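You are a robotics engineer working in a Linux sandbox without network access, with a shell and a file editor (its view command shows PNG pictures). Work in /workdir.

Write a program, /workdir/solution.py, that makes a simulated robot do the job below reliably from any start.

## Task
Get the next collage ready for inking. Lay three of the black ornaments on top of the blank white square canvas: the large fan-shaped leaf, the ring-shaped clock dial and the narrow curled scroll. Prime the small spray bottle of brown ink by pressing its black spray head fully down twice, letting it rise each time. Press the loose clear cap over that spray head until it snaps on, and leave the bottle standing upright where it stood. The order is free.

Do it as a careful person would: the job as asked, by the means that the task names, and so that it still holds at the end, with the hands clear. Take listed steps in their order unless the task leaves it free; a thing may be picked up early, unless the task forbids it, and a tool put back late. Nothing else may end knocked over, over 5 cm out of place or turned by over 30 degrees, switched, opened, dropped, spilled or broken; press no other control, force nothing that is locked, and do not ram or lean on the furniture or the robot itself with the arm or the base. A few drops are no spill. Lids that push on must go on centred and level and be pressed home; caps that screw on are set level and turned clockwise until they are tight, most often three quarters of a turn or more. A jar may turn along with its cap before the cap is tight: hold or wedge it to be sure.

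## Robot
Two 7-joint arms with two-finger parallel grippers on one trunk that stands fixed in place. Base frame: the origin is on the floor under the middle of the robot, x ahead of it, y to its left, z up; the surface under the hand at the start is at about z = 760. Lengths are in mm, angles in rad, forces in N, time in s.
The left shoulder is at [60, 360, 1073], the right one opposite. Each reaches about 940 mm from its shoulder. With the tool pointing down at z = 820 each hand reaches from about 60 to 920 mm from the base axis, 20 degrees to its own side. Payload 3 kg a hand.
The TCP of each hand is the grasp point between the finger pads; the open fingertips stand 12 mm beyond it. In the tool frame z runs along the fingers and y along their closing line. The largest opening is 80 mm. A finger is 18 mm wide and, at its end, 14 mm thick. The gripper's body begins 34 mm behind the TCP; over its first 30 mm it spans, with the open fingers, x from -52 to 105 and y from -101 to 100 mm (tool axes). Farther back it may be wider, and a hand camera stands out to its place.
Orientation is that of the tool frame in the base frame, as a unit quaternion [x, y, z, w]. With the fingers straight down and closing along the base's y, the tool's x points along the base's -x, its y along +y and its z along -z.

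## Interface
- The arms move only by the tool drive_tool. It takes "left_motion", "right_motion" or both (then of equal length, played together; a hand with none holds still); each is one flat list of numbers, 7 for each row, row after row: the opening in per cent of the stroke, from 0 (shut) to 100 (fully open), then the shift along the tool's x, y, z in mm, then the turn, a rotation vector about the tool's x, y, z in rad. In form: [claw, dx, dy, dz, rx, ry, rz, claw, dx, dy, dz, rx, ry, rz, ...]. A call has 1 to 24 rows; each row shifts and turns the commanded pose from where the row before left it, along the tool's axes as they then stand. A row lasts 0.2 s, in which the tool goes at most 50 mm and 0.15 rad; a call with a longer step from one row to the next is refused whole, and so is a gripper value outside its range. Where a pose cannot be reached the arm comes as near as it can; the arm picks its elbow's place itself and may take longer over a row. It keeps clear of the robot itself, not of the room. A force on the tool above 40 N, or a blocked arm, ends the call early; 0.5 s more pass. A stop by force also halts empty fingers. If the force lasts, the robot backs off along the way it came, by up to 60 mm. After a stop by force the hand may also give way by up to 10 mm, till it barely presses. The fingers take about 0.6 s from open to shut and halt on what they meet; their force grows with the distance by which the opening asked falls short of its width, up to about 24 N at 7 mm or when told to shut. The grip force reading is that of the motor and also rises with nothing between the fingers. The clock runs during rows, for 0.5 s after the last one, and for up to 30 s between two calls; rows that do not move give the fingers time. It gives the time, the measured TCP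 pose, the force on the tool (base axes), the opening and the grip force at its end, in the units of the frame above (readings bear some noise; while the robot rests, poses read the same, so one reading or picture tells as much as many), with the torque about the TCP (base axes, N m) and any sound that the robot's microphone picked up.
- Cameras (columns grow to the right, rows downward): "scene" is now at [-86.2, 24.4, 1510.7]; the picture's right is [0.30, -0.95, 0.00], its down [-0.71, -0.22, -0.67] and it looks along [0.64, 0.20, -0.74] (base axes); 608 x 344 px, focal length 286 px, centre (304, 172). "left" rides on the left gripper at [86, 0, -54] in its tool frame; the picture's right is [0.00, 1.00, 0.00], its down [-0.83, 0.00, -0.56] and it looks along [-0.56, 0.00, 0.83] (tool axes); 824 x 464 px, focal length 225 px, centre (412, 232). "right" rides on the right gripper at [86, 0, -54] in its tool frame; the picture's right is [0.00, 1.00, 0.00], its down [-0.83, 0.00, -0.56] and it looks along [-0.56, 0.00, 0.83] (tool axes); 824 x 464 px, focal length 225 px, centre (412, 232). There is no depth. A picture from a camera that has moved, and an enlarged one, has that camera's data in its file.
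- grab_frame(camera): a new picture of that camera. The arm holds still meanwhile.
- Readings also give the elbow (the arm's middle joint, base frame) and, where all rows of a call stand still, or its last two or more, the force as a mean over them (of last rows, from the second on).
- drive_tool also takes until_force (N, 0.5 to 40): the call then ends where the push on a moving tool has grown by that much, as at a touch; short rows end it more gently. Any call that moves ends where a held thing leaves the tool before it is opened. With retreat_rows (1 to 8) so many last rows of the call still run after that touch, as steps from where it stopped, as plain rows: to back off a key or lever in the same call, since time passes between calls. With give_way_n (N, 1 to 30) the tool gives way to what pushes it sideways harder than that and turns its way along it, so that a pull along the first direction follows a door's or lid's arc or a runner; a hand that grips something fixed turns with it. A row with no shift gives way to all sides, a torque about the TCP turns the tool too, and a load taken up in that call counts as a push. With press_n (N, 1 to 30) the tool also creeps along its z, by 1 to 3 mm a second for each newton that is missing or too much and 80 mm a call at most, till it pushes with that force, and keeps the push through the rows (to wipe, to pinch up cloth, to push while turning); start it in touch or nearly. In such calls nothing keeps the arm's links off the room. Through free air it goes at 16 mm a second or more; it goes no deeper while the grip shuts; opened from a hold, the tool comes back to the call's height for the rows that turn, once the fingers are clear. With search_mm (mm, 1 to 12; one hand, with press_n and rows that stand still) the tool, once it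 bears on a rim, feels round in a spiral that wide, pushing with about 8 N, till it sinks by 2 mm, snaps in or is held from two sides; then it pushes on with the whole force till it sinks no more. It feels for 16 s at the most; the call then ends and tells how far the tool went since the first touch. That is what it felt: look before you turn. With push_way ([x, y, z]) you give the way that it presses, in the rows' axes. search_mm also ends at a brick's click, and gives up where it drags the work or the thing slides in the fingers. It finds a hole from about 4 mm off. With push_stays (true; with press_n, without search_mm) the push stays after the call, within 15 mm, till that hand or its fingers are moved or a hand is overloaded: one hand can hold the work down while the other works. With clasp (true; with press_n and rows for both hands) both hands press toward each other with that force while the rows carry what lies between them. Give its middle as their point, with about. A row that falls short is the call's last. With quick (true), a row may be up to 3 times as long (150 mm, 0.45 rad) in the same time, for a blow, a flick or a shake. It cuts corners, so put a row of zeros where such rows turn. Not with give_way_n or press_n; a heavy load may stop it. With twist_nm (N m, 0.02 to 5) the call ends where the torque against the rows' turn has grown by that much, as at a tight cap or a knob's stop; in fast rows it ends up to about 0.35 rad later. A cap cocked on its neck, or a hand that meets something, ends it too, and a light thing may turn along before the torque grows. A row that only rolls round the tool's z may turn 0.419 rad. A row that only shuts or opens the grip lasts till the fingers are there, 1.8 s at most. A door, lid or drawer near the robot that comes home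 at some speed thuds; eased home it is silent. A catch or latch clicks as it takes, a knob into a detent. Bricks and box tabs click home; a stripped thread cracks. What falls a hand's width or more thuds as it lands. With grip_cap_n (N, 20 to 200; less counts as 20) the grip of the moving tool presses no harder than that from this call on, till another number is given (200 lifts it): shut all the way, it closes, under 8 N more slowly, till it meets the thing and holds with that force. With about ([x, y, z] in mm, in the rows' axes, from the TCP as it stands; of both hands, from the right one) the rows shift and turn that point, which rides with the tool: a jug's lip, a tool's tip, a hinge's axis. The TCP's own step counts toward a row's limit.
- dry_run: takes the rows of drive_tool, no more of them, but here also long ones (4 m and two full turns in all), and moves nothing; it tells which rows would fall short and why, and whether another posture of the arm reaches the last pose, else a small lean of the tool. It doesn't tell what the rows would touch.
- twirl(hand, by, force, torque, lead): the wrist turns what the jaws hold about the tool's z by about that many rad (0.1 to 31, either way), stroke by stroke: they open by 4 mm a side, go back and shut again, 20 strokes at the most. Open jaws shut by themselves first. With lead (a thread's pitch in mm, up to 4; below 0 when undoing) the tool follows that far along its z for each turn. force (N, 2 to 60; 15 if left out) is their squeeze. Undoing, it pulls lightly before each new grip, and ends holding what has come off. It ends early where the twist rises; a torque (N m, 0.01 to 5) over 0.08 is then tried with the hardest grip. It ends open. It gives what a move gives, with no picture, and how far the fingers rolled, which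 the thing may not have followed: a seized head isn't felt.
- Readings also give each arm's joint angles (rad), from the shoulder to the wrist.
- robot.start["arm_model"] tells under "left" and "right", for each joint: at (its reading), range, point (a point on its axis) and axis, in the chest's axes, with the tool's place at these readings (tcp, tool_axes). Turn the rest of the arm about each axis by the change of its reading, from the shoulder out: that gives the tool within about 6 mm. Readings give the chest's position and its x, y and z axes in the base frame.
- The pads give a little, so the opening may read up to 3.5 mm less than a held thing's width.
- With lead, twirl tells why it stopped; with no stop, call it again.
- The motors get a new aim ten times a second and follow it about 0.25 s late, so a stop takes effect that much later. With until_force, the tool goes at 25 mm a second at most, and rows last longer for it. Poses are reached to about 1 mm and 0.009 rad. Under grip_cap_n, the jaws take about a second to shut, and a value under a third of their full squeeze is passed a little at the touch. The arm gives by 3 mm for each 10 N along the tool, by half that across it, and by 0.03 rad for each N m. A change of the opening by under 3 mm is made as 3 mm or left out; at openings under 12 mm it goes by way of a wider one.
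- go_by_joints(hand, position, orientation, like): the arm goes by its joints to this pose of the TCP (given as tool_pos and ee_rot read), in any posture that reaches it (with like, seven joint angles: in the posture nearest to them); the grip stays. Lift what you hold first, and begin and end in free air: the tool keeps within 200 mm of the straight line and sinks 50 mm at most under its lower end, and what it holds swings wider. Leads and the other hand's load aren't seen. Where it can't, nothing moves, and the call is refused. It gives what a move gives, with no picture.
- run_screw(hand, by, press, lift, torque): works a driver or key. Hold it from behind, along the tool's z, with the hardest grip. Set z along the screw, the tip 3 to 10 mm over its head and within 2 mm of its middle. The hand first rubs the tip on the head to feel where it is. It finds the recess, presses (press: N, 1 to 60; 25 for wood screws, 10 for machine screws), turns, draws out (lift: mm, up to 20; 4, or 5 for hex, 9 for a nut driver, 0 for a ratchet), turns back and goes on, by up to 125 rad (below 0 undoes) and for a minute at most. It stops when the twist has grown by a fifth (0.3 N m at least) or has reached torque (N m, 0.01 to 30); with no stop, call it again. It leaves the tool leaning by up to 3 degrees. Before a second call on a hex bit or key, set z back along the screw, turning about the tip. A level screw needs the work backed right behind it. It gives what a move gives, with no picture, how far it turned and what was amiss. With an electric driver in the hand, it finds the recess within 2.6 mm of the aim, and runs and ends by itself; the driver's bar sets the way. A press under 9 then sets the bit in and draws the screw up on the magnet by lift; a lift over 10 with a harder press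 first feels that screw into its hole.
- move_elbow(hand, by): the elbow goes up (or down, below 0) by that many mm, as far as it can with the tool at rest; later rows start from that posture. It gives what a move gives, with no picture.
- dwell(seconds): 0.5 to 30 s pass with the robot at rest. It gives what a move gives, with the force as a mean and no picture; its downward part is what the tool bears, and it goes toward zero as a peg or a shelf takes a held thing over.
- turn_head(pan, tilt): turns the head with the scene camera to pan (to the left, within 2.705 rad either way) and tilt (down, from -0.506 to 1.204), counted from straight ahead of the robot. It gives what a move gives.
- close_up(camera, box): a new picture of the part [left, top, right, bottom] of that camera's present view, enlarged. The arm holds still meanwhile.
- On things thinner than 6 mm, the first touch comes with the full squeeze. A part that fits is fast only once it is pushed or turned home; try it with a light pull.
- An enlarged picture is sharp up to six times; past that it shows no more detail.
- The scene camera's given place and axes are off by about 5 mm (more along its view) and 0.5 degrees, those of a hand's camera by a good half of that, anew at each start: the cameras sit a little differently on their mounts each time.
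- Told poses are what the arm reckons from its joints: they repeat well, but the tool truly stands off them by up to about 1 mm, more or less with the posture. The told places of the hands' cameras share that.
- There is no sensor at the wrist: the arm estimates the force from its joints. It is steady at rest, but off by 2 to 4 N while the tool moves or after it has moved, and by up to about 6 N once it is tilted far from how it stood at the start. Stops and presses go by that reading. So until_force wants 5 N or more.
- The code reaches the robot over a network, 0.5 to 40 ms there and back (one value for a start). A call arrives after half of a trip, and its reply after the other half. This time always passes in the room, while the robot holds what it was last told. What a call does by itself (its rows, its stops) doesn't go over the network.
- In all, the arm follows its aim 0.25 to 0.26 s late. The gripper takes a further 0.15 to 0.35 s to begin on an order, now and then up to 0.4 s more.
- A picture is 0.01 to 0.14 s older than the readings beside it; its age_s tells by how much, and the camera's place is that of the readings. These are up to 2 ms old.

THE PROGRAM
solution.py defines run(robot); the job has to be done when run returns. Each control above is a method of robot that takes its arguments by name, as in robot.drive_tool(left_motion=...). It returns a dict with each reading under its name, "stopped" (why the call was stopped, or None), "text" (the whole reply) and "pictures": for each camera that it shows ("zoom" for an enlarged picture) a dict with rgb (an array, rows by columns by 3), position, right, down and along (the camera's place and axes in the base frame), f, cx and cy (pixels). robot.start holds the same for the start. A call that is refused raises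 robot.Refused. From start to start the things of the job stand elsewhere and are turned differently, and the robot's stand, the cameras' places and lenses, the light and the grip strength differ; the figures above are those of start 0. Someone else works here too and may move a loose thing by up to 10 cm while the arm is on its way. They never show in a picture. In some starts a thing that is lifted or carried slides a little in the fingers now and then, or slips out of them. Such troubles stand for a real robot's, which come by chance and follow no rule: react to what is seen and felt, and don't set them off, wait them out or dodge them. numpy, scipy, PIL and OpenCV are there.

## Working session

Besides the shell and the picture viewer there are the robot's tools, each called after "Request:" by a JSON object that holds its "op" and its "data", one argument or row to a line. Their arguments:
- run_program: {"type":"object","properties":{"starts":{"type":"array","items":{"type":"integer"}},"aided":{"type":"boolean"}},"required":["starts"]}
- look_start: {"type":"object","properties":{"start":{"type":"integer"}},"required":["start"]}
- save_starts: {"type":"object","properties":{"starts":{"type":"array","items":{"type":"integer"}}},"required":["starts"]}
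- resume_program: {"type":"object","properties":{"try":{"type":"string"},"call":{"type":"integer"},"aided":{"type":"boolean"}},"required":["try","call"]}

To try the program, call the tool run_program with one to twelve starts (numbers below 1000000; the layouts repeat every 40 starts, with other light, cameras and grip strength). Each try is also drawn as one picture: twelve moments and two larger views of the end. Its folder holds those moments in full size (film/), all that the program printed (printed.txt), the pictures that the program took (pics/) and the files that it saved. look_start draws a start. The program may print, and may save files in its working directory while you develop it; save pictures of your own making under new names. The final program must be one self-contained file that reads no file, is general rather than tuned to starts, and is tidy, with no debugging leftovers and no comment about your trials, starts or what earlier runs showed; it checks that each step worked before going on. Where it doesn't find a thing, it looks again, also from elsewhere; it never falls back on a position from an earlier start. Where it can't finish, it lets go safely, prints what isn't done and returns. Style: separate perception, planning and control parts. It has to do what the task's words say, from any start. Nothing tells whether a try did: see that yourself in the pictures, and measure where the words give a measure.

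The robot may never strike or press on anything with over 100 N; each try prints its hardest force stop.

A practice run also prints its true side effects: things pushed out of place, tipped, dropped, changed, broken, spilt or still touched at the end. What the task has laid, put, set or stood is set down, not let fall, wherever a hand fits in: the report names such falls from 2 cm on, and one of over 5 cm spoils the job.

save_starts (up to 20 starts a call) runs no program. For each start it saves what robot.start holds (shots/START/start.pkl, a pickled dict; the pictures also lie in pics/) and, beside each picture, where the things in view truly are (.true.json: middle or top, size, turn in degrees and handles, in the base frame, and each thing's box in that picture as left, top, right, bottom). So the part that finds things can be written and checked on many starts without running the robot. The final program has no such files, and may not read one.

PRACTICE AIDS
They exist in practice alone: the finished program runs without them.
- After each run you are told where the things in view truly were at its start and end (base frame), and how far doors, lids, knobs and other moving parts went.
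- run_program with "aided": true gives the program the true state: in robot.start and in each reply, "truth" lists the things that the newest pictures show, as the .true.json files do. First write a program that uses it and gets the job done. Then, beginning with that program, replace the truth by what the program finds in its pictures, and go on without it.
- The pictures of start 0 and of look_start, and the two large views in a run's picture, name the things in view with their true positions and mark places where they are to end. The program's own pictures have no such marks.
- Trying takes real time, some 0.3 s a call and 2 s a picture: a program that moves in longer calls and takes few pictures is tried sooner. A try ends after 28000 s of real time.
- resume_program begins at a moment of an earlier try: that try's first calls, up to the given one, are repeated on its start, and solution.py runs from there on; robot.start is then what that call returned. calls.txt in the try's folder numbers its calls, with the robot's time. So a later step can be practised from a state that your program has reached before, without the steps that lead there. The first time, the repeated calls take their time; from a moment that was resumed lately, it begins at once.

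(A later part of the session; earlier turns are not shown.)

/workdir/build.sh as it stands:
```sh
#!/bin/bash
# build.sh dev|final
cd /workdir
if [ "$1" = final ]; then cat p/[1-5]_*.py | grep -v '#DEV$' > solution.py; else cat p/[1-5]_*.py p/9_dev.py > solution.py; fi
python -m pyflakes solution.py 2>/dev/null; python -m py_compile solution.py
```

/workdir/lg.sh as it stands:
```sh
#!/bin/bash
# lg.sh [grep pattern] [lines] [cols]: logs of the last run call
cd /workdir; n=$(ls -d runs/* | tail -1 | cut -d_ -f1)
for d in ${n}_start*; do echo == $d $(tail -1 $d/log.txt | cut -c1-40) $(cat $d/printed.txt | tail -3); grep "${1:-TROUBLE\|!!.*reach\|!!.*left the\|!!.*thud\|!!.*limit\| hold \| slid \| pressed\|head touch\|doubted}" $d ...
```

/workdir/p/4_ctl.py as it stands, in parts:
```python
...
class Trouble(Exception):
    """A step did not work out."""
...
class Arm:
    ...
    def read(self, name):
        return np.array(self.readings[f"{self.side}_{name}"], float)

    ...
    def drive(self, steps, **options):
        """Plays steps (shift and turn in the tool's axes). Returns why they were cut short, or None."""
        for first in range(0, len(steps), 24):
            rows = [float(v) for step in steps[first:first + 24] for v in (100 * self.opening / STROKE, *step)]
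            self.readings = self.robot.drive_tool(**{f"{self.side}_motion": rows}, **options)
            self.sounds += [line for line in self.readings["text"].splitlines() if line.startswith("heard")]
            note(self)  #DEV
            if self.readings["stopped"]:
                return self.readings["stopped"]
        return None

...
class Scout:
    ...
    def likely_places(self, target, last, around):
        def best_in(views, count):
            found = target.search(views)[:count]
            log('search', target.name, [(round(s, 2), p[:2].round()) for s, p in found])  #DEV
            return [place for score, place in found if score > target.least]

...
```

```bash
cd /workdir; python - <<'E'
def sub(f,a,b):
    s=open(f).read(); assert s.count(a)==1,(f,a,s.count(a)); open(f,'w').write(s.replace(a,b))
G,P,L,C,J=['p/'+n for n in ('1_geom.py','2_perc.py','3_plan.py','4_ctl.py','5_job.py')]
sub(C,'found = target.search(views)[:count]','found = target.search(views)[:count] if views else []')
sub(C,'''            self.readings = self.robot.drive_tool(**{f"{self.side}_motion": rows}, **options)
''','''            try:
                self.readings = self.robot.drive_tool(**{f"{self.side}_motion": rows}, **options)
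            except self.robot.Refused as refusal:
                raise Trouble(f"a move was refused: {refusal}") from refusal
''')
E
./build.sh dev
```

```text
(no output)
```

Request:
{"op": "run_program", "data": {
  "starts": [11,45,12,91,92,50,54,55,57,58],
  "aided": true
}}

```text
start 11: the program ran to its end; ended at 451 s after 288 calls; force stops 0; side effects: none; picture: runs/040_start11/film.png
truly, at the start (base frame, mm): acanthus leaf ornament middle [682.0, 22.0, 764.0], turned -90.0 degrees; blank canvas middle [295.0, 219.0, 768.0], turned -96.0 degrees; clock dial ornament middle [780.0, 51.0, 775.0], turned -67.0 degrees; scroll ornament middle [700.0, -58.0, 763.0], turned -90.0 degrees; brown ink mister spray head middle [420.0, -170.0, 859.0], slid to -0.0 (shut 0.0, open 5.0); brown ink mister pump collar middle [420.0, -170.0, 806.0], turned -90.0 degrees; paper violet middle [558.0, 242.0, 789.0], turned -90.0 degrees; paper violet middle [616.0, 228.0, 789.0], turned -90.0 degrees; paper violet middle [593.0, 271.0, 789.0], turned -90.0 degrees; paper violet middle [556.0, 298.0, 789.0], turned -90.0 degrees; trinket dish middle [593.0, 271.0, 782.0], turned -90.0 degrees; pressed sisal pad middle [593.0, 271.0, 774.0], turned -90.0 degrees; paper violet middle [639.0, 276.0, 789.0], turned -90.0 degrees; paper violet middle [604.0, 316.0, 789.0], turned -90.0 degrees; teal ink mister spray head middle [580.0, -480.0, 859.0], slid to -0.0 (shut 0.0, open 5.0); teal ink mister clear overcap middle [580.0, -480.0, 856.0], turned -90.0 degrees
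truly, at the end (base frame, mm): acanthus leaf ornament middle [334.0, 244.0, 779.0], turned -150.0 degrees; blank canvas middle [295.0, 219.0, 768.0], turned -96.0 degrees; clock dial ornament middle [329.0, 180.0, 778.0], turned -83.0 degrees; scroll ornament middle [271.0, 176.0, 779.0], turned -38.0 degrees; brown ink mister pump collar middle [420.0, -169.0, 806.0], turned -92.0 degrees
truly, parts that move: brown ink mister spray head slides from 0 (shut) to 5 (open) mm: -0 at the start, -0 to 5 on the way, -0 at the end; teal ink mister spray head slides from 0 (shut) to 5 (open) mm: -0 at the start, -0 to -0 on the way, -0 at the end; water mister spray head slides from 0 (shut) to 5 (open) mm: -0 at the start, -0 to -0 on the way, -0 at the end

start 45: the program ran to its end; ended at 403 s after 269 calls; force stops 0; side effects: none; picture: runs/040_start45/film.png
truly, at the start (base frame, mm): acanthus leaf ornament middle [682.0, 122.0, 764.0], turned -90.0 degrees; blank canvas middle [290.0, 16.0, 768.0], turned -112.0 degrees; clock dial ornament middle [549.0, 58.0, 763.0], turned -10.0 degrees; scroll ornament middle [700.0, 42.0, 763.0], turned -90.0 degrees; brown ink mister spray head middle [420.0, -70.0, 859.0], slid to -0.0 (shut 0.0, open 5.0); brown ink mister pump collar middle [420.0, -70.0, 806.0], turned -90.0 degrees; teal ink mister spray head middle [580.0, -380.0, 859.0], slid to -0.0 (shut 0.0, open 5.0); teal ink mister clear overcap middle [580.0, -380.0, 856.0], turned -90.0 degrees; teal ink mister pump collar middle [580.0, -380.0, 806.0], turned -90.0 degrees; teal ink mister middle [580.0, -380.0, 797.0], turned -90.0 degrees; paper violet middle [615.0, 328.0, 789.0], turned -90.0 degrees; paper violet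 middle [558.0, 342.0, 789.0], turned -90.0 degrees; paint-stained paper sheet middle [684.0, 80.0, 762.0], its own corners [[532.0, 180.0, 761.0], [540.0, -30.0, 761.0], [828.0, -14.0, 778.0], [829.0, 191.0, 765.0]], 100% lying open; stout mushroom cut-out middle [709.0, 269.0, 761.0], turned -90.0 degrees; paper violet middle [593.0, 372.0, 789.0], turned -90.0 degrees; felt wax dauber middle [550.0, -480.0, 793.0], turned -90.0 degrees
truly, at the end (base frame, mm): acanthus leaf ornament middle [268.0, 64.0, 779.0], turned 10.0 degrees; blank canvas middle [290.0, 16.0, 768.0], turned -112.0 degrees; clock dial ornament middle [336.0, 35.0, 778.0], turned -7.0 degrees; scroll ornament middle [309.0, -46.0, 779.0], turned -63.0 degrees; brown ink mister pump collar middle [419.0, -71.0, 806.0], turned -90.0 degrees
truly, parts that move: brown ink mister spray head slides from 0 (shut) to 5 (open) mm: -0 at the start, -0 to 5 on the way, -0 at the end; teal ink mister spray head slides from 0 (shut) to 5 (open) mm: -0 at the start, -0 to -0 on the way, -0 at the end; water mister spray head slides from 0 (shut) to 5 (open) mm: -0 at the start, -0 to -0 on the way, -0 at the end

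start 12: the program ran to its end; ended at 453 s after 312 calls; force stops 0; side effects: none; picture: runs/040_start12/film.png
truly, at the start (base frame, mm): acanthus leaf ornament middle [681.0, 172.0, 764.0], turned -90.0 degrees; blank canvas middle [359.0, 140.0, 768.0], turned 107.0 degrees; clock dial ornament middle [776.0, 208.0, 768.0], turned -37.0 degrees; scroll ornament middle [700.0, 92.0, 763.0], turned -90.0 degrees; brown ink mister spray head middle [420.0, -20.0, 859.0], slid to -0.0 (shut 0.0, open 5.0); brown ink mister pump collar middle [420.0, -20.0, 806.0], turned -90.0 degrees; teal ink mister spray head middle [580.0, -330.0, 859.0], slid to -0.0 (shut 0.0, open 5.0); teal ink mister clear overcap middle [580.0, -330.0, 856.0], turned -90.0 degrees; filigree diamond ornament middle [650.0, -160.0, 762.0], turned -90.0 degrees; teal ink mister pump collar middle [580.0, -330.0, 806.0], turned -90.0 degrees; keyhole ornament middle [650.0, -100.0, 763.0], turned -90.0 degrees; teal ink mister middle [580.0, -330.0, 797.0], turned -90.0 degrees; brown ink mister middle [420.0, -20.0, 797.0], turned -90.0 degrees; paper violet middle [558.0, 392.0, 789.0], turned -90.0 degrees; paper blossom middle [800.0, -75.0, 783.0], turned -90.0 degrees; paper violet middle [615.0, 378.0, 789.0], turned -90.0 degrees
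truly, at the end (base frame, mm): acanthus leaf ornament middle [332.0, 96.0, 779.0], turned -121.0 degrees; blank canvas middle [359.0, 140.0, 768.0], turned 107.0 degrees; clock dial ornament middle [381.0, 184.0, 778.0], turned -38.0 degrees; scroll ornament middle [316.0, 181.0, 779.0], turned -48.0 degrees; brown ink mister spray head middle [418.0, -22.0, 859.0], slid to -0.0 (shut 0.0, open 5.0); brown ink mister pump collar middle [418.0, -22.0, 806.0], turned -90.0 degrees
truly, parts that move: brown ink mister spray head slides from 0 (shut) to 5 (open) mm: -0 at the start, -0 to 5 on the way, -0 at the end; teal ink mister spray head slides from 0 (shut) to 5 (open) mm: -0 at the start, -0 to -0 on the way, -0 at the end; water mister spray head slides from 0 (shut) to 5 (open) mm: -0 at the start, -0 to -0 on the way, -0 at the end

start 91: the program ran to its end; ended at 686 s after 431 calls; force stops 0; side effects: water mister was pushed out of place; scrap paper was pushed out of place; picture: runs/040_start91/film.png
truly, at the start (base frame, mm): acanthus leaf ornament middle [681.0, 22.0, 764.0], turned -90.0 degrees; blank canvas middle [295.0, 219.0, 768.0], turned -96.0 degrees; clock dial ornament middle [779.0, 57.0, 766.0], turned -78.0 degrees; scroll ornament middle [700.0, -58.0, 763.0], turned -90.0 degrees; brown ink mister spray head middle [420.0, -170.0, 859.0], slid to -0.0 (shut 0.0, open 5.0); brown ink mister pump collar middle [420.0, -170.0, 806.0], turned -90.0 degrees; paper violet middle [558.0, 242.0, 789.0], turned -90.0 degrees; teal ink mister spray head middle [580.0, -480.0, 859.0], slid to -0.0 (shut 0.0, open 5.0); teal ink mister clear overcap middle [580.0, -480.0, 856.0], turned -90.0 degrees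; paper violet middle [616.0, 228.0, 789.0], turned -90.0 degrees; paper violet middle [593.0, 271.0, 789.0], turned -90.0 degrees; teal ink mister pump collar middle [580.0, -480.0, 806.0], turned -90.0 degrees; paper violet middle [556.0, 298.0, 789.0], turned -90.0 degrees; trinket dish middle [593.0, 271.0, 782.0], turned -90.0 degrees; pressed sisal pad middle [593.0, 271.0, 774.0], turned -90.0 degrees; paper violet middle [639.0, 276.0, 789.0], turned -90.0 degrees
truly, at the end (base frame, mm): acanthus leaf ornament middle [333.0, 250.0, 779.0], turned -163.0 degrees; blank canvas middle [295.0, 219.0, 768.0], turned -96.0 degrees; clock dial ornament middle [323.0, 176.0, 781.0], turned -98.0 degrees; scroll ornament middle [256.0, 174.0, 779.0], turned -78.0 degrees; brown ink mister spray head middle [420.0, -168.0, 859.0], slid to -0.0 (shut 0.0, open 5.0); brown ink mister pump collar middle [420.0, -168.0, 806.0], turned -91.0 degrees
truly, parts that move: brown ink mister spray head slides from 0 (shut) to 5 (open) mm: -0 at the start, -0 to 5 on the way, -0 at the end; teal ink mister spray head slides from 0 (shut) to 5 (open) mm: -0 at the start, -0 to -0 on the way, -0 at the end; water mister spray head slides from 0 (shut) to 5 (open) mm: -0 at the start, -0 to -0 on the way, -0 at the end

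start 92: the program ran to its end; ended at 569 s after 390 calls; force stops 0; side effects: scrap paper was pushed out of place; picture: runs/040_start92/film.png
truly, at the start (base frame, mm): acanthus leaf ornament middle [681.0, 172.0, 764.0], turned -90.0 degrees; blank canvas middle [359.0, 140.0, 768.0], turned 107.0 degrees; clock dial ornament middle [776.0, 203.0, 773.0], turned -36.0 degrees; scroll ornament middle [700.0, 92.0, 763.0], turned -90.0 degrees; brown ink mister spray head middle [420.0, -20.0, 859.0], slid to -0.0 (shut 0.0, open 5.0); brown ink mister pump collar middle [420.0, -20.0, 806.0], turned -90.0 degrees; teal ink mister spray head middle [580.0, -330.0, 859.0], slid to -0.0 (shut 0.0, open 5.0); teal ink mister clear overcap middle [580.0, -330.0, 856.0], turned -90.0 degrees; paper violet middle [558.0, 392.0, 789.0], turned -90.0 degrees; teal ink mister pump collar middle [580.0, -330.0, 806.0], turned -90.0 degrees; paper violet middle [616.0, 378.0, 789.0], turned -90.0 degrees; paper violet middle [593.0, 421.0, 789.0], turned -90.0 degrees; trinket dish middle [593.0, 421.0, 782.0], turned -90.0 degrees; paper violet middle [556.0, 448.0, 789.0], turned -90.0 degrees; pressed sisal pad middle [593.0, 421.0, 774.0], turned -90.0 degrees; brown ink mister clear overcap middle [390.0, -120.0, 775.0], turned -90.0 degrees
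truly, at the end (base frame, mm): acanthus leaf ornament middle [380.0, 183.0, 779.0], turned -62.0 degrees; blank canvas middle [358.0, 140.0, 768.0], turned 107.0 degrees; clock dial ornament middle [403.0, 118.0, 778.0], turned -76.0 degrees; scroll ornament middle [326.0, 83.0, 779.0], turned -108.0 degrees; brown ink mister spray head middle [418.0, -21.0, 859.0], slid to -0.0 (shut 0.0, open 5.0); brown ink mister pump collar middle [418.0, -21.0, 806.0], turned -90.0 degrees
truly, parts that move: brown ink mister spray head slides from 0 (shut) to 5 (open) mm: -0 at the start, -0 to 5 on the way, -0 at the end; teal ink mister spray head slides from 0 (shut) to 5 (open) mm: -0 at the start, -0 to -0 on the way, -0 at the end; water mister spray head slides from 0 (shut) to 5 (open) mm: -0 at the start, -0 to -0 on the way, -0 at the end

start 50: the program ran to its end; ended at 890 s after 422 calls; force stops 0; side effects: none; picture: runs/040_start50/film.png
truly, at the start (base frame, mm): acanthus leaf ornament middle [682.0, 72.0, 764.0], turned -90.0 degrees; blank canvas middle [369.0, 258.0, 768.0], turned -109.0 degrees; clock dial ornament middle [612.0, 87.0, 763.0], turned -110.0 degrees; scroll ornament middle [700.0, -8.0, 763.0], turned -90.0 degrees; brown ink mister spray head middle [420.0, -120.0, 859.0], slid to -0.0 (shut 0.0, open 5.0); brown ink mister pump collar middle [420.0, -120.0, 806.0], turned -90.0 degrees; teal ink mister spray head middle [580.0, -430.0, 859.0], slid to -0.0 (shut 0.0, open 5.0); teal ink mister clear overcap middle [580.0, -430.0, 856.0], turned -90.0 degrees; brown ink mister clear overcap middle [390.0, -220.0, 775.0], turned -90.0 degrees; teal ink mister pump collar middle [580.0, -430.0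, 806.0], turned -90.0 degrees; brown ink mister middle [420.0, -120.0, 797.0], turned -90.0 degrees; paper violet middle [558.0, 292.0, 789.0], turned -90.0 degrees; paper violet middle [615.0, 278.0, 789.0], turned -90.0 degrees; paper violet middle [593.0, 322.0, 789.0], turned -90.0 degrees; teal ink mister middle [580.0, -430.0, 797.0], turned -90.0 degrees; paper violet middle [556.0, 348.0, 789.0], turned -90.0 degrees
truly, at the end (base frame, mm): acanthus leaf ornament middle [690.0, 74.0, 764.0], turned -85.0 degrees; blank canvas middle [369.0, 258.0, 768.0], turned -109.0 degrees; clock dial ornament middle [416.0, 278.0, 778.0], turned -110.0 degrees; scroll ornament middle [393.0, 199.0, 779.0], turned -55.0 degrees; brown ink mister spray head middle [419.0, -122.0, 859.0], slid to -0.0 (shut 0.0, open 5.0); brown ink mister pump collar middle [419.0, -122.0, 806.0], turned -90.0 degrees
truly, parts that move: brown ink mister spray head slides from 0 (shut) to 5 (open) mm: -0 at the start, -0 to 5 on the way, -0 at the end; teal ink mister spray head slides from 0 (shut) to 5 (open) mm: -0 at the start, -0 to -0 on the way, -0 at the end; water mister spray head slides from 0 (shut) to 5 (open) mm: -0 at the start, -0 to -0 on the way, -0 at the end; heat tool switch slides from 0 (shut) to 8 (open) mm: 0 at the start, 0 to 0 on the way, 0 at the end
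Not done: laying the leaf (the leaf was not found)

start 54: the program ran to its end; ended at 438 s after 301 calls; force stops 0; side effects: none; picture: runs/040_start54/film.png
truly, at the start (base frame, mm): acanthus leaf ornament middle [682.0, 122.0, 764.0], turned -90.0 degrees; blank canvas middle [383.0, 309.0, 768.0], turned -122.0 degrees; clock dial ornament middle [748.0, 163.0, 763.0], turned -78.0 degrees; scroll ornament middle [700.0, 42.0, 763.0], turned -90.0 degrees; brown ink mister spray head middle [420.0, -70.0, 859.0], slid to -0.0 (shut 0.0, open 5.0); brown ink mister pump collar middle [420.0, -70.0, 806.0], turned -90.0 degrees; paper violet middle [558.0, 342.0, 789.0], turned -90.0 degrees; teal ink mister spray head middle [580.0, -380.0, 859.0], slid to -0.0 (shut 0.0, open 5.0); teal ink mister clear overcap middle [580.0, -380.0, 856.0], turned -90.0 degrees; brown ink mister middle [420.0, -70.0, 797.0], turned -90.0 degrees; brown ink mister clear overcap middle [390.0, -170.0, 775.0], turned -90.0 degrees; paper violet middle [616.0, 328.0, 789.0], turned -90.0 degrees; teal ink mister pump collar middle [580.0, -380.0, 806.0], turned -90.0 degrees; keyhole ornament middle [650.0, -150.0, 763.0], turned -90.0 degrees; filigree diamond ornament middle [650.0, -210.0, 762.0], turned -90.0 degrees; paper violet middle [593.0, 371.0, 789.0], turned -90.0 degrees
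truly, at the end (base frame, mm): acanthus leaf ornament middle [369.0, 353.0, 779.0], turned -13.0 degrees; blank canvas middle [383.0, 309.0, 768.0], turned -122.0 degrees; clock dial ornament middle [432.0, 320.0, 778.0], turned -81.0 degrees; scroll ornament middle [391.0, 245.0, 779.0], turned -74.0 degrees; brown ink mister spray head middle [418.0, -72.0, 859.0], slid to -0.0 (shut 0.0, open 5.0); brown ink mister pump collar middle [418.0, -72.0, 806.0], turned -90.0 degrees
truly, parts that move: brown ink mister spray head slides from 0 (shut) to 5 (open) mm: -0 at the start, -0 to 5 on the way, -0 at the end; teal ink mister spray head slides from 0 (shut) to 5 (open) mm: -0 at the start, -0 to -0 on the way, -0 at the end; water mister spray head slides from 0 (shut) to 5 (open) mm: -0 at the start, -0 to -0 on the way, -0 at the end

start 55: the program ran to its end; ended at 408 s after 268 calls; force stops 0; side effects: none; picture: runs/040_start55/film.png
truly, at the start (base frame, mm): acanthus leaf ornament middle [732.0, 172.0, 764.0], turned -90.0 degrees; blank canvas middle [344.0, 343.0, 768.0], turned 54.0 degrees; clock dial ornament middle [664.0, 153.0, 763.0], turned 39.0 degrees; scroll ornament middle [750.0, 92.0, 763.0], turned -90.0 degrees; brown ink mister spray head middle [470.0, -20.0, 859.0], slid to -0.0 (shut 0.0, open 5.0); brown ink mister pump collar middle [470.0, -20.0, 806.0], turned -90.0 degrees; brown ink mister clear overcap middle [440.0, -120.0, 775.0], turned -90.0 degrees; teal ink mister spray head middle [630.0, -330.0, 859.0], slid to -0.0 (shut 0.0, open 5.0); teal ink mister clear overcap middle [630.0, -330.0, 856.0], turned -90.0 degrees; teal ink mister pump collar middle [630.0, -330.0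, 806.0], turned -90.0 degrees; brown ink mister middle [470.0, -20.0, 797.0], turned -90.0 degrees; paper violet middle [608.0, 392.0, 789.0], turned -90.0 degrees; paper violet middle [666.0, 378.0, 789.0], turned -90.0 degrees; teal ink mister middle [630.0, -330.0, 797.0], turned -90.0 degrees; paper violet middle [643.0, 421.0, 789.0], turned -90.0 degrees; paper violet middle [606.0, 448.0, 789.0], turned -90.0 degrees
truly, at the end (base frame, mm): acanthus leaf ornament middle [353.0, 299.0, 779.0], turned -110.0 degrees; blank canvas middle [344.0, 343.0, 768.0], turned 54.0 degrees; clock dial ornament middle [394.0, 350.0, 778.0], turned 43.0 degrees; scroll ornament middle [358.0, 397.0, 779.0], turned -97.0 degrees; brown ink mister spray head middle [469.0, -21.0, 859.0], slid to -0.0 (shut 0.0, open 5.0); brown ink mister pump collar middle [469.0, -21.0, 806.0], turned -90.0 degrees
truly, parts that move: brown ink mister spray head slides from 0 (shut) to 5 (open) mm: -0 at the start, -0 to 5 on the way, -0 at the end; teal ink mister spray head slides from 0 (shut) to 5 (open) mm: -0 at the start, -0 to -0 on the way, -0 at the end

start 57: the program ran to its end; ended at 393 s after 269 calls; force stops 0; side effects: none; picture: runs/040_start57/film.png
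truly, at the start (base frame, mm): acanthus leaf ornament middle [732.0, 122.0, 764.0], turned -90.0 degrees; blank canvas middle [353.0, 102.0, 768.0], turned 34.0 degrees; clock dial ornament middle [612.0, 0.0, 763.0], turned 92.0 degrees; scroll ornament middle [750.0, 42.0, 763.0], turned -90.0 degrees; brown ink mister spray head middle [470.0, -70.0, 859.0], slid to -0.0 (shut 0.0, open 5.0); brown ink mister pump collar middle [470.0, -70.0, 806.0], turned -90.0 degrees; teal ink mister spray head middle [630.0, -380.0, 859.0], slid to -0.0 (shut 0.0, open 5.0); teal ink mister clear overcap middle [630.0, -380.0, 856.0], turned -90.0 degrees; paper violet middle [666.0, 328.0, 789.0], turned -90.0 degrees; paper violet middle [608.0, 342.0, 789.0], turned -90.0 degrees; teal ink mister pump collar middle [630.0, -380.0, 806.0], turned -90.0 degrees; paper violet middle [643.0, 371.0, 789.0], turned -90.0 degrees; paper violet middle [689.0, 376.0, 789.0], turned -90.0 degrees; trinket dish middle [643.0, 371.0, 782.0], turned -90.0 degrees; stout mushroom cut-out middle [759.0, 269.0, 761.0], turned -90.0 degrees; pressed sisal pad middle [643.0, 371.0, 774.0], turned -90.0 degrees
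truly, at the end (base frame, mm): acanthus leaf ornament middle [301.0, 115.0, 779.0], turned 160.0 degrees; blank canvas middle [353.0, 102.0, 768.0], turned 34.0 degrees; clock dial ornament middle [404.0, 93.0, 778.0], turned 92.0 degrees; scroll ornament middle [379.0, 159.0, 779.0], turned -125.0 degrees; brown ink mister pump collar middle [469.0, -71.0, 806.0], turned -90.0 degrees
truly, parts that move: brown ink mister spray head slides from 0 (shut) to 5 (open) mm: -0 at the start, -0 to 5 on the way, -0 at the end; teal ink mister spray head slides from 0 (shut) to 5 (open) mm: -0 at the start, -0 to -0 on the way, -0 at the end; water mister spray head slides from 0 (shut) to 5 (open) mm: -0 at the start, -0 to -0 on the way, -0 at the end

start 58: the program ran to its end; ended at 479 s after 332 calls; force stops 0; side effects: none; picture: runs/040_start58/film.png
truly, at the start (base frame, mm): acanthus leaf ornament middle [682.0, 122.0, 764.0], turned -90.0 degrees; blank canvas middle [298.0, 172.0, 768.0], turned 52.0 degrees; clock dial ornament middle [572.0, 51.0, 763.0], turned -157.0 degrees; scroll ornament middle [700.0, 42.0, 763.0], turned -90.0 degrees; brown ink mister spray head middle [420.0, -70.0, 859.0], slid to -0.0 (shut 0.0, open 5.0); brown ink mister pump collar middle [420.0, -70.0, 806.0], turned -90.0 degrees; teal ink mister spray head middle [580.0, -380.0, 859.0], slid to -0.0 (shut 0.0, open 5.0); teal ink mister clear overcap middle [580.0, -380.0, 856.0], turned -90.0 degrees; teal ink mister pump collar middle [580.0, -380.0, 806.0], turned -90.0 degrees; paper violet middle [616.0, 328.0, 789.0], turned -90.0 degrees; filigree diamond ornament middle [650.0, -210.0, 762.0], turned -90.0 degrees; keyhole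 ornament middle [650.0, -150.0, 763.0], turned -90.0 degrees; paper violet middle [558.0, 342.0, 789.0], turned -90.0 degrees; stout mushroom cut-out middle [709.0, 269.0, 761.0], turned -90.0 degrees; paper violet middle [593.0, 371.0, 789.0], turned -90.0 degrees; paper violet middle [639.0, 376.0, 789.0], turned -90.0 degrees
truly, at the end (base frame, mm): acanthus leaf ornament middle [303.0, 121.0, 779.0], turned -100.0 degrees; blank canvas middle [298.0, 172.0, 768.0], turned 52.0 degrees; clock dial ornament middle [349.0, 178.0, 778.0], turned -162.0 degrees; scroll ornament middle [310.0, 229.0, 779.0], turned -107.0 degrees; brown ink mister pump collar middle [418.0, -71.0, 806.0], turned -90.0 degrees
truly, parts that move: brown ink mister spray head slides from 0 (shut) to 5 (open) mm: -0 at the start, -0 to 5 on the way, -0 at the end; teal ink mister spray head slides from 0 (shut) to 5 (open) mm: -0 at the start, -0 to -0 on the way, -0 at the end; water mister spray head slides from 0 (shut) to 5 (open) mm: -0 at the start, -0 to -0 on the way, -0 at the end
```

```bash
cd /workdir; ./lg.sh "TROUBLE\|!!.*reach\|!!.*thud\|!!.*limit\| hold \| slid \| pressed.*False\|head touch\|doubted\|straighten\| -> (.*) (" 14 130
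```

```text
== runs/040_start11 451 end 1.33
258 hold 682 ((605.23 -113.29 775.41) (0.12 -0.27) (34.19 32.06))
276 slid 1.00 (2.20 -0.20 1.66) (-0.03 -0) 0.13 None
440 straighten left (369.40 80.50 935.70) (2.02 -0.57 -1.33 2.60 -0.76 0.86 0.94)
441    -> (369.50 80.90 1000.30) (0.54 -0.30 0.20 2.59 0.07 0.85 0.33)
== runs/040_start12 453 end 0.77
171 pressed 1.10 13.10 False
288 hold 704 ((537.38 176.66 775.41) (0.22 -0.20) (49.44 6.87))
309 slid 1.00 (-0.56 0.23 8.69) (-0.11 0.12) 0.29 None
== runs/040_start45 403 end 1.32
386 straighten right (411.10 -29.50 934.90) (-0.56 0.07 1.32 2.44 -0.11 0.69 1.53)
387    -> (411.80 -29.30 1000.30) (0.51 -0.10 0.24 2.38 0.04 0.86 1.43)
== runs/040_start50 890 end 0.97 Not done: laying the leaf (the leaf was not found)
419 TROUBLE find the leaf was not found
493 TROUBLE lay the fingers do not close on the dial
515 TROUBLE lay the fingers do not close on the dial
814 TROUBLE lay the leaf was not found
== runs/040_start54 438 end 1.31
294 canvas doubted
299    !! left (446.70 249.70 935.90) stopped in row 7 (left hand): the held thing left the tool; the commanded pose is now the me
299 TROUBLE lay the left arm was stopped: stopped in row 7 (left hand): the held thing left the tool; the commanded pose is now th
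306 straighten left (460.50 180 936.20) (-0.86 -0.35 1.31 2.56 0.51 0.75 -1.34)
307    -> (461 179.80 999.80) (0.44 -0.23 -0.02 2.52 0 0.85 -0.97)
== runs/040_start55 408 end 2.08
374 straighten left (357.90 395.40 930.10) (1.96 1.26 -1.89 2.90 1.20 1.34 -1.47)
375    -> (357.60 395.60 999.90) (-0.76 -0.89 0.68 2.89 0.59 1.09 -1.10)
== runs/040_start57 393 end 0.82
== runs/040_start58 479 end 2.58
259 TROUBLE lay the left arm was stopped: stopped in row 5 (left hand): the held thing left the tool; the commanded pose is now th
296 TROUBLE lay the left arm was stopped: stopped in row 8 (left hand): the held thing left the tool; the commanded pose is now th
354 straighten left (742.20 92.10 937.40) (-2.20 -0.90 2.30 1.34 0.68 1.19 -0.47)
355    -> (742.30 92.10 1001.30) (0.38 0.65 -0 1.31 -0 1.18 -0.15)
== runs/040_start91 686 end 2.14
173 pressed 0.22 18.00 False
290 hold 746 ((543.56 15.66 775.41) (0.18 -0.24) (40.52 7.19))
310 slid 1.00 (-0.45 -2.52 7.07) (-0.17 -0.03) 0.41 None
326 canvas doubted
604 hold 1162 ((322.05 -57.16 773.30) (-0 0) (0.79 136.85))
627 slid 1.00 (0.56 0.03 7.92) (-0.10 -0.07) 0.45 None
647 straighten left (325.90 178.30 929.60) (2.74 0.91 -1.98 2.86 1 1.04 -2.21)
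648    -> (326.50 179.30 1001.10) (-0.14 -0.84 0.77 2.83 0.62 1.08 -1.99)
677 straighten left (431.80 158.20 935.60) (-0.83 -0.59 1.37 2.58 0.79 0.88 -1.11)
678    -> (431.20 157.80 999.50) (0.48 -0.28 0.02 2.57 0 0.85 -0.55)
== runs/040_start92 569 end 1.37
257 TROUBLE lay the fingers do not close on the dial
288 hold 0 None
316 TROUBLE lay the dial does not lie flat on the canvas
340 hold 606 ((268.32 12.46 775.41) (0.26 -0.15) (39.58 82.78))
363 slid 1.00 (0.64 -0.07 8.01) (-0.13 -0.04) 0.26 None
388 straighten left (449.90 63.80 935.80) (-0.72 0.19 1.36 2.40 -0.29 0.72 -0.01)
389    -> (449.90 63.80 999.90) (0.52 -0.08 0.13 2.36 -0 0.87 -0.22)
397 TROUBLE lay the dial does not lie flat on the canvas
```

```bash
cd /workdir; ls; wc -l p/*; cat p/5_job.py
```

```text
__pycache__
base.py
build.sh
calib.pkl
dev.py
dial_cases.pkl
dv.py
lg.sh
lib.py
mont.py
p
p_bak3
p_bak4
pics
polys.pkl
runs
shots
solution.py
src
start0
t1.py
t2.py
t3.py
t4.py
t5.py
t6.py
t7.py
t8.py
t9.py
t_gap.py
t_hand.py
t_new.py
t_orn.py
t_plan.py
t_vis.py
tab.py
v
x
xb.sh
xm.sh
zt.py
  188 p/1_geom.py
  483 p/2_perc.py
  264 p/3_plan.py
  400 p/4_ctl.py
  382 p/5_job.py
   34 p/9_dev.py
 1751 total


class HeldCap:
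    """The cap in a hand, and the moves that bring it onto the bottle.

    It fits too tightly to go on level, so its low edge is hooked over the spigot first.
    """

    TILT, OVERHANG = 0.11, 0.5

    def __init__(self, arm, place):
        self.arm, self.taken = arm, arm.taken
        self.mouth = self.taken.axes.T @ (at_height(place, TABLE_Z) - self.taken.point) * [1, 0, 1]
        self.spigot = None

    def pose_at(self, depth, tilt=0.0):
        """The pose that has the mouth this far under the spigot's top, with its low edge overhanging it."""
        axes = turn(at_height(tilt * heading(self.taken.yaw + np.pi / 2), 0.0)) @ self.taken.axes
        middle = self.spigot[:2] + self.OVERHANG * tilt / self.TILT * heading(self.taken.yaw)
        return Pose.from_axes(at_height(middle, SPIGOT_Z - depth) - axes @ self.mouth, axes)

    @property
    def middle(self):
        return self.arm.pose.point + self.arm.pose.axes @ self.mouth

    @property
    def depth(self):
        return SPIGOT_Z - self.middle[2]

    def sight(self):
        """Measures where the spigot is, and where the mouth of the level cap is in the hand."""
        arm = self.arm
        view = arm.look(square(at_height(self.spigot, SPIGOT_Z - 5.0), 20.0))
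        seat, match = locate_seat(view, self.spigot)
        log('seat', (seat - self.spigot)[:2], match)  #DEV
        if match > 0.25:
            self.spigot = seat
        middle, match = locate_mouth(view, self.middle)
        log('mouth', self.mouth, arm.pose.axes.T @ (middle - arm.pose.point), match)  #DEV
        if match > 0.4:
            self.mouth = arm.pose.axes.T @ (middle - arm.pose.point)

    def pass_over_head(self):
        arm = self.arm
        for _ in range(3):
            arm.settle(self.pose_at(-24.0), within=0.7)
            if not arm.feel(self.pose_at(-10.0)):
                return
            log('head touch', self.depth, arm.push)  #DEV
            arm.go(arm.pose.raised(2.0), rest=1)
            self.sight()
        raise Trouble("the cap does not pass over the spray head")

    def find_spigot(self):
        """Finds the spigot's top by touch."""
        if not self.arm.feel(self.pose_at(8.0), force=5.0, pace=1.5):
            raise Trouble("the cap does not meet the bottle")
        log('level touch', self.depth, self.arm.push)  #DEV
        self.mouth[2] -= self.depth

    def hook(self, tilt):
        """Sets the tilted cap on the spigot, presses lightly and, if it begins to slide on, presses it home."""
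        arm = self.arm
        for _ in range(3):
            arm.settle(self.pose_at(-4.5, tilt), within=0.35)
            unloaded = arm.push
            arm.feel(self.pose_at(2.0, tilt), force=5.0, pace=1.0)
            miss = arm.pose.axes.T @ (arm.pose.point - self.pose_at(self.depth, tilt).point)
            log('hook', tilt, self.depth, miss, arm.push - unloaded)  #DEV
            if self.depth > 0.5 or (abs(miss[0]) < 0.6 and abs(miss[1]) < 0.3):
                break
        arm.press(lambda: self.depth > 1.1, unloaded, limit=16.0, pace=1.0)
        log('hooked', self.depth, arm.push - unloaded)  #DEV
        if self.depth > 0.7:
            for share in (0.7, 0.35, 0.0):
                arm.go(self.pose_at(self.depth + 1.0, share * tilt), pace=0.7)
                log('  level', self.depth, arm.push - unloaded)  #DEV
        if self.depth > 2.0:
            arm.press(lambda: arm.heard("snap"), unloaded, limit=30.0)
        log('pressed', self.depth, arm.push - unloaded, arm.heard("snap"))  #DEV
        arm.ease_off(unloaded)

    def slide_on(self):
        self.pass_over_head()
        self.find_spigot()
        for count in range(12):
            self.arm.go(self.pose_at(-3.0), pace=2.0, rest=1)
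            self.sight()
            with suppress(Trouble):
                self.hook(self.TILT * (-1) ** count)
            if self.depth > 2.0:
                return
            if not self.arm.holds:
                break
        raise Trouble("the cap does not go onto the bottle")


class BottleJob:
    """Primes the bottle and caps it."""

    def __init__(self, scout):
        self.scout = scout
        self.bottle = self.cap = None
        self.strokes, self.cap_is_on = 0, False

    def find_bottle(self):
        self.bottle = self.scout.find("bottle", self.bottle)

    def reach_over(self, top):
        """Brings the shut fingers just above something on the bottle's axis. Returns the pose that touches it."""
        self.find_bottle()
        arm = self.scout.arm
        contact = Pose(at_height(self.bottle, top + TIP), arm.pose.yaw)
        arm.jaws(0.0)
        arm.travel(contact.at_z(CLEAR_Z))
        if not self.scout.still_there("bottle", self.bottle, 4.0):
            raise Trouble("the bottle was moved")
        arm.settle(contact.raised(3.0))
        return contact

    def prime(self):
        contact = self.reach_over(HEAD_Z)
        while self.strokes < 2:
            self.stroke(contact)
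        self.scout.arm.withdraw()

    def stroke(self, contact):
        """Presses the spray head down until it gives no further, and lets it rise."""
        arm = self.scout.arm
        unloaded, trace = arm.push, []

        def bottomed():
            trace.append((contact.point[2] - arm.pose.point[2], arm.push - unloaded))
            return (len(trace) > 2 and trace[-1][0] > HEAD_TRAVEL - 1.2
                    and trace[-1][0] - trace[-3][0] < 0.3 and trace[-1][1] - trace[-3][1] > 3.5)

        arm.press(bottomed, unloaded, limit=32.0)
        travel, force = trace[-1]
        log('stroke', trace)  #DEV
        arm.ease_off(unloaded)
        arm.go(contact.raised(7.0), pace=4.0, rest=3)
        if force < 5.0 or not HEAD_TRAVEL - 2.0 < travel < HEAD_TRAVEL + 3.0:
            raise Trouble("the spray head did not go down as it should")
        self.strokes += 1
        arm.settle(contact.raised(3.0))

    def put_cap_on(self):
        if self.strokes < 2:
            raise Missing("the bottle is not primed")
        if not self.cap_is_on:
            self.find_bottle()
            self.cap = self.scout.find("cap", self.cap, around=self.bottle)
            self.fit(self.pick_cap())
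        if not any(arm.heard("snap") for arm in self.scout.arms.values()):
            self.press_cap_home()
        if not self.scout.still_there("bottle", self.bottle, 10.0):
            self.find_bottle()

    def pick_cap(self):
        arm = self.scout.arm_for(self.cap, self.bottle)
        grasp = plan_cap_pick(arm.side, self.cap, self.bottle)
        arm.jaws(2 * CAP_RADIUS + 26.0)
        arm.travel(grasp.raised(70.0))
        if not self.scout.still_there("cap", self.cap, 4.0):
            raise Trouble("the cap was moved")
        arm.settle(grasp.raised(24.0), within=1.0)
        if arm.feel(grasp, pace=5.0):
            raise Trouble("something is in the way at the cap")
        arm.settle(grasp)
        if not arm.shut_on(2 * CAP_RADIUS):
            arm.jaws(2 * CAP_RADIUS + 26.0)
            raise Trouble("the cap is not in the fingers")
        return HeldCap(arm, self.cap)

    def fit(self, cap):
        arm = cap.arm
        for _ in range(3):
            cap.spigot = self.bottle
            arm.travel(cap.pose_at(-50.0), TABLE_Z + 160.0)
            if self.scout.still_there("bottle", self.bottle, 4.0):
                break
            self.find_bottle()
        cap.slide_on()
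        self.cap_is_on = True
        arm.jaws(2 * CAP_RADIUS + 24.0)
        arm.withdraw()

    def press_cap_home(self):
        """Presses on the top of a cap that sits on the bottle but has not snapped."""
        contact = self.reach_over(SPIGOT_Z + CAP_HEIGHT)
        arm = self.scout.arm
        unloaded = arm.push
        arm.feel(contact.raised(-10.0))
        arm.press(lambda: arm.heard("snap"), unloaded, limit=35.0)
        arm.ease_off(unloaded)
        arm.withdraw()
        if not arm.heard("snap"):
            raise Trouble("the cap does not snap on")


class CollageJob:
    """Lays the ornaments on the canvas."""

    def __init__(self, scout, bottle_job):
        self.scout, self.bottle_job = scout, bottle_job
        self.canvas, self.ornaments, self.last_seen = None, {}, {}
        self.failed_picks = {shape: [] for shape in SHAPES}
        self.fallen, self.reviewed = set(), False

    @property
    def bottle(self):
        return self.bottle_job.bottle

    def find(self, shape):
        self.ornaments.pop(shape, None)
        self.ornaments[shape] = self.scout.find(shape.name, self.last_seen.get(shape))
        self.last_seen[shape] = self.ornaments[shape].centre

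    def review(self, held=None):
        """Finds the canvas anew, and the ornaments that were last seen on it."""
        old = self.canvas
        self.canvas = self.scout.find("canvas", None if old is None else old.centre)
        for shape, place in list(self.last_seen.items()):
            if old is not None and shape is not held and old.margin(place) > -20.0:
                self.last_seen[shape] = place + self.canvas.centre - old.centre
                try:
                    self.find(shape)
                except Missing:
                    del self.last_seen[shape]
        self.reviewed = held is None

    def others(self, shape):
        return [ornament for other, ornament in self.ornaments.items() if other is not shape]

    def is_laid(self, shape):
        return (self.reviewed and shape in self.ornaments and shape not in self.fallen
                and lies_well(self.ornaments[shape], self.canvas, self.others(shape)))

    def lay(self, shape):
        if not self.reviewed:
            self.review()
        self.find(shape)
        if not self.is_laid(shape):
            self.move(self.ornaments[shape])
            self.review()
        if not self.is_laid(shape):
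            raise Trouble(f"the {shape.name} does not lie flat on the canvas")

    def move(self, ornament):
        shape = ornament.shape
        self.reviewed = False
        pick = plan_pick(ornament, self.canvas, self.others(shape), self.bottle,
                         self.failed_picks[shape], self.scout.at_work)
        log('pick', shape.name, pick.side, pick.pose.point, pick.pose.yaw, pick.pitch, pick.width, reach(pick.side, pick.pose))  #DEV
        sheet = None if ornament.covered is None else self.scout.find_sheet(ornament)
        arm = self.scout.use(pick.side)
        self.grip(arm, ornament, pick)
        del self.ornaments[shape]
        try:
            if sheet is not None:
                self.slide_off(arm, ornament, sheet)
            arm.go(within_reach(arm.side, arm.pose.at_z(arm.taken.point[2] + 25.0)), pace=6.0)
            log('lifted', arm.width, arm.squeeze)  #DEV
            if not arm.holds:
                raise Trouble(f"the {shape.name} is not in the fingers")
            self.set_down(arm, shape, pick)
        except Trouble:
            if not arm.holds:
                self.fallen.add(shape)
                self.failed_picks[shape].append(pick)
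                self.last_seen[shape] = at_height(arm.pose.point, TABLE_Z + 3.0)
            raise
        self.fallen.discard(shape)

    def grip(self, arm, ornament, pick):
        """Sets the fingertips on the surface beside the ornament and closes them on its edge."""
        shape, depth = ornament.shape, tip_depth(pick.pitch)
        arm.jaws(pick.opening)
        arm.travel(pick.pose.raised(85.0))
        again = Evidence(shape, [arm.look(square(ornament.centre, 50.0))], ornament.centre, 50.0).refine(ornament)
        log('again', again.centre - ornament.centre, again.match, ornament.match)  #DEV
        shift = at_height(again.centre - ornament.centre, 0.0)
        if again.match < 0.55 * ornament.match or np.linalg.norm(shift) > 4.0:
            raise Trouble(f"the {shape.name} was moved")
        on_canvas = self.canvas.margin(ornament.centre) > 0.0
        ground = Canvas.TOP if on_canvas else TABLE_Z + 1.0
        pose = pick.pose.moved(shift)
        arm.settle(pose.raised(12.0), within=1.0)
        arm.feel(pose.at_z(ground + depth + (0.6 if on_canvas else -5.0)))
        log('touch', (arm.pose.point - pose.point)[:2], arm.pose.point[2] - depth, arm.push)  #DEV
        beside = arm.pose.point[2] < max(ground + depth + 3.3, pose.point[2] + 2.0)
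        if not (beside and arm.pinch(pick.width)):
            self.failed_picks[shape].append(pick)
            arm.jaws(pick.opening)
            raise Trouble(f"the fingers do not close on the {shape.name}")

    def slide_off(self, arm, ornament, sheet):
        """Slides a ring that is caught in a sheet off its edge, while the other hand holds the sheet down."""
        helper, taken = self.scout.other_arm, arm.taken
        holds = plan_holds(helper.side, sheet, ornament, self.others(ornament.shape), self.bottle)
        hold = next((hold for hold in holds[:90:3] if helper.can_come_to(hold.pose)), None)
        log('hold', len(holds), hold and (hold.pose.point, hold.pose.lean, hold.slide))  #DEV
        if hold is None:
            return
        try:
            helper.hold_down(hold.pose)
            arm.go(taken.raised(8.0), pace=4.0)
            for share in (1.0, 1.4, 1.8):
                arm.go(within_reach(arm.side, taken.moved(at_height(share * hold.slide, 8.0))), pace=4.0, rest=1)
                ring = locate_held_ring(ornament.shape, arm.look(square(arm.pose.point, 55.0)), arm.pose)
                log('slid', share, arm.pose.point - ring.centre, ring.tip, ring.match, ring.covered)  #DEV
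                if ring.covered is None:
                    arm.go(arm.pose.raised(17.0), pace=6.0)
                    return
            raise Trouble(f"the {ornament.shape.name} stays caught in the paper")
        except Trouble:
            arm.jaws(arm.width + 12.0)
            raise
        finally:
            helper.leave()

    def carry(self, arm, shape, pick):
        """Brings the held ornament over a free place on the canvas. Returns the pose that lays it there."""
        pose = plan_place(pick, self.canvas, self.others(shape), self.bottle)[1]
        log('place', pose.point, pose.yaw, pose.lean, reach(arm.side, pose), bottle_gap(self.bottle, pose))  #DEV
        arm.travel(within_reach(arm.side, pose.raised(90.0)), plan_carry_height(arm.side, arm.pose, pose, self.bottle))
        return pose

    def set_down(self, arm, shape, pick):
        """Lets go with the fingertips just short of the canvas, so that they do not press on it."""
        pose = self.carry(arm, shape, pick)
        view = arm.look(square(self.canvas.centre, 110.0))
        log('  shows', canvas_shows(view, self.canvas))  #DEV
        if not (canvas_shows(view, self.canvas) > 0.25
                and is_blank(view, self.canvas, pose.place(pick.rim), arm.pose.place(pick.rim))):
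            log('canvas doubted')  #DEV
            self.review(held=shape)
            pose = self.carry(arm, shape, pick)
        arm.go(pose.raised(20.0), pace=25.0)
        arm.settle(pose.raised(14.0), within=0.7)
        arm.follow([pose.raised(2.8)], 2.0, until_force=5.0)
        log('down', arm.pose.point - pose.point, arm.push, arm.width)  #DEV
        arm.jaws(max(arm.width, pick.width - 2.0) + 8.0)
        self.last_seen[shape] = at_height(pose.place(pick.rim).mean(axis=0), Canvas.TOP + 2.0)
        arm.withdraw()


def attempt(scout, step, *arguments):
    """Repeats a step until it works. Returns the last trouble, or None."""
    for _ in range(5):
        try:
            step(*arguments)
            return None
        except Trouble as error:
            trouble = error
            log('TROUBLE', step.__name__, error)  #DEV
        scout.arm.recover()
        if isinstance(trouble, Missing):
            break
    return trouble


def run(robot):
    scout = Scout(robot)
    bottle = BottleJob(scout)
    collage = CollageJob(scout, bottle)
    troubles = {"looking over the table": attempt(scout, scout.survey),
                "priming the bottle": attempt(scout, bottle.prime),
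                "capping the bottle": attempt(scout, bottle.put_cap_on)}
    for shape in SHAPES[1:]:
        attempt(scout, collage.find, shape)
    for shape in 3 * SHAPES:
        step = f"laying the {shape.name}"
        if collage.is_laid(shape):
            troubles[step] = None
        elif not isinstance(troubles.get(step), Missing):
            troubles[step] = attempt(scout, collage.lay, shape)
    troubles["clearing the hands"] = attempt(scout, scout.arm.park)
    for step, trouble in troubles.items():
        if trouble:
            print(f"Not done: {step} ({trouble})")
    finish()  #DEV
```

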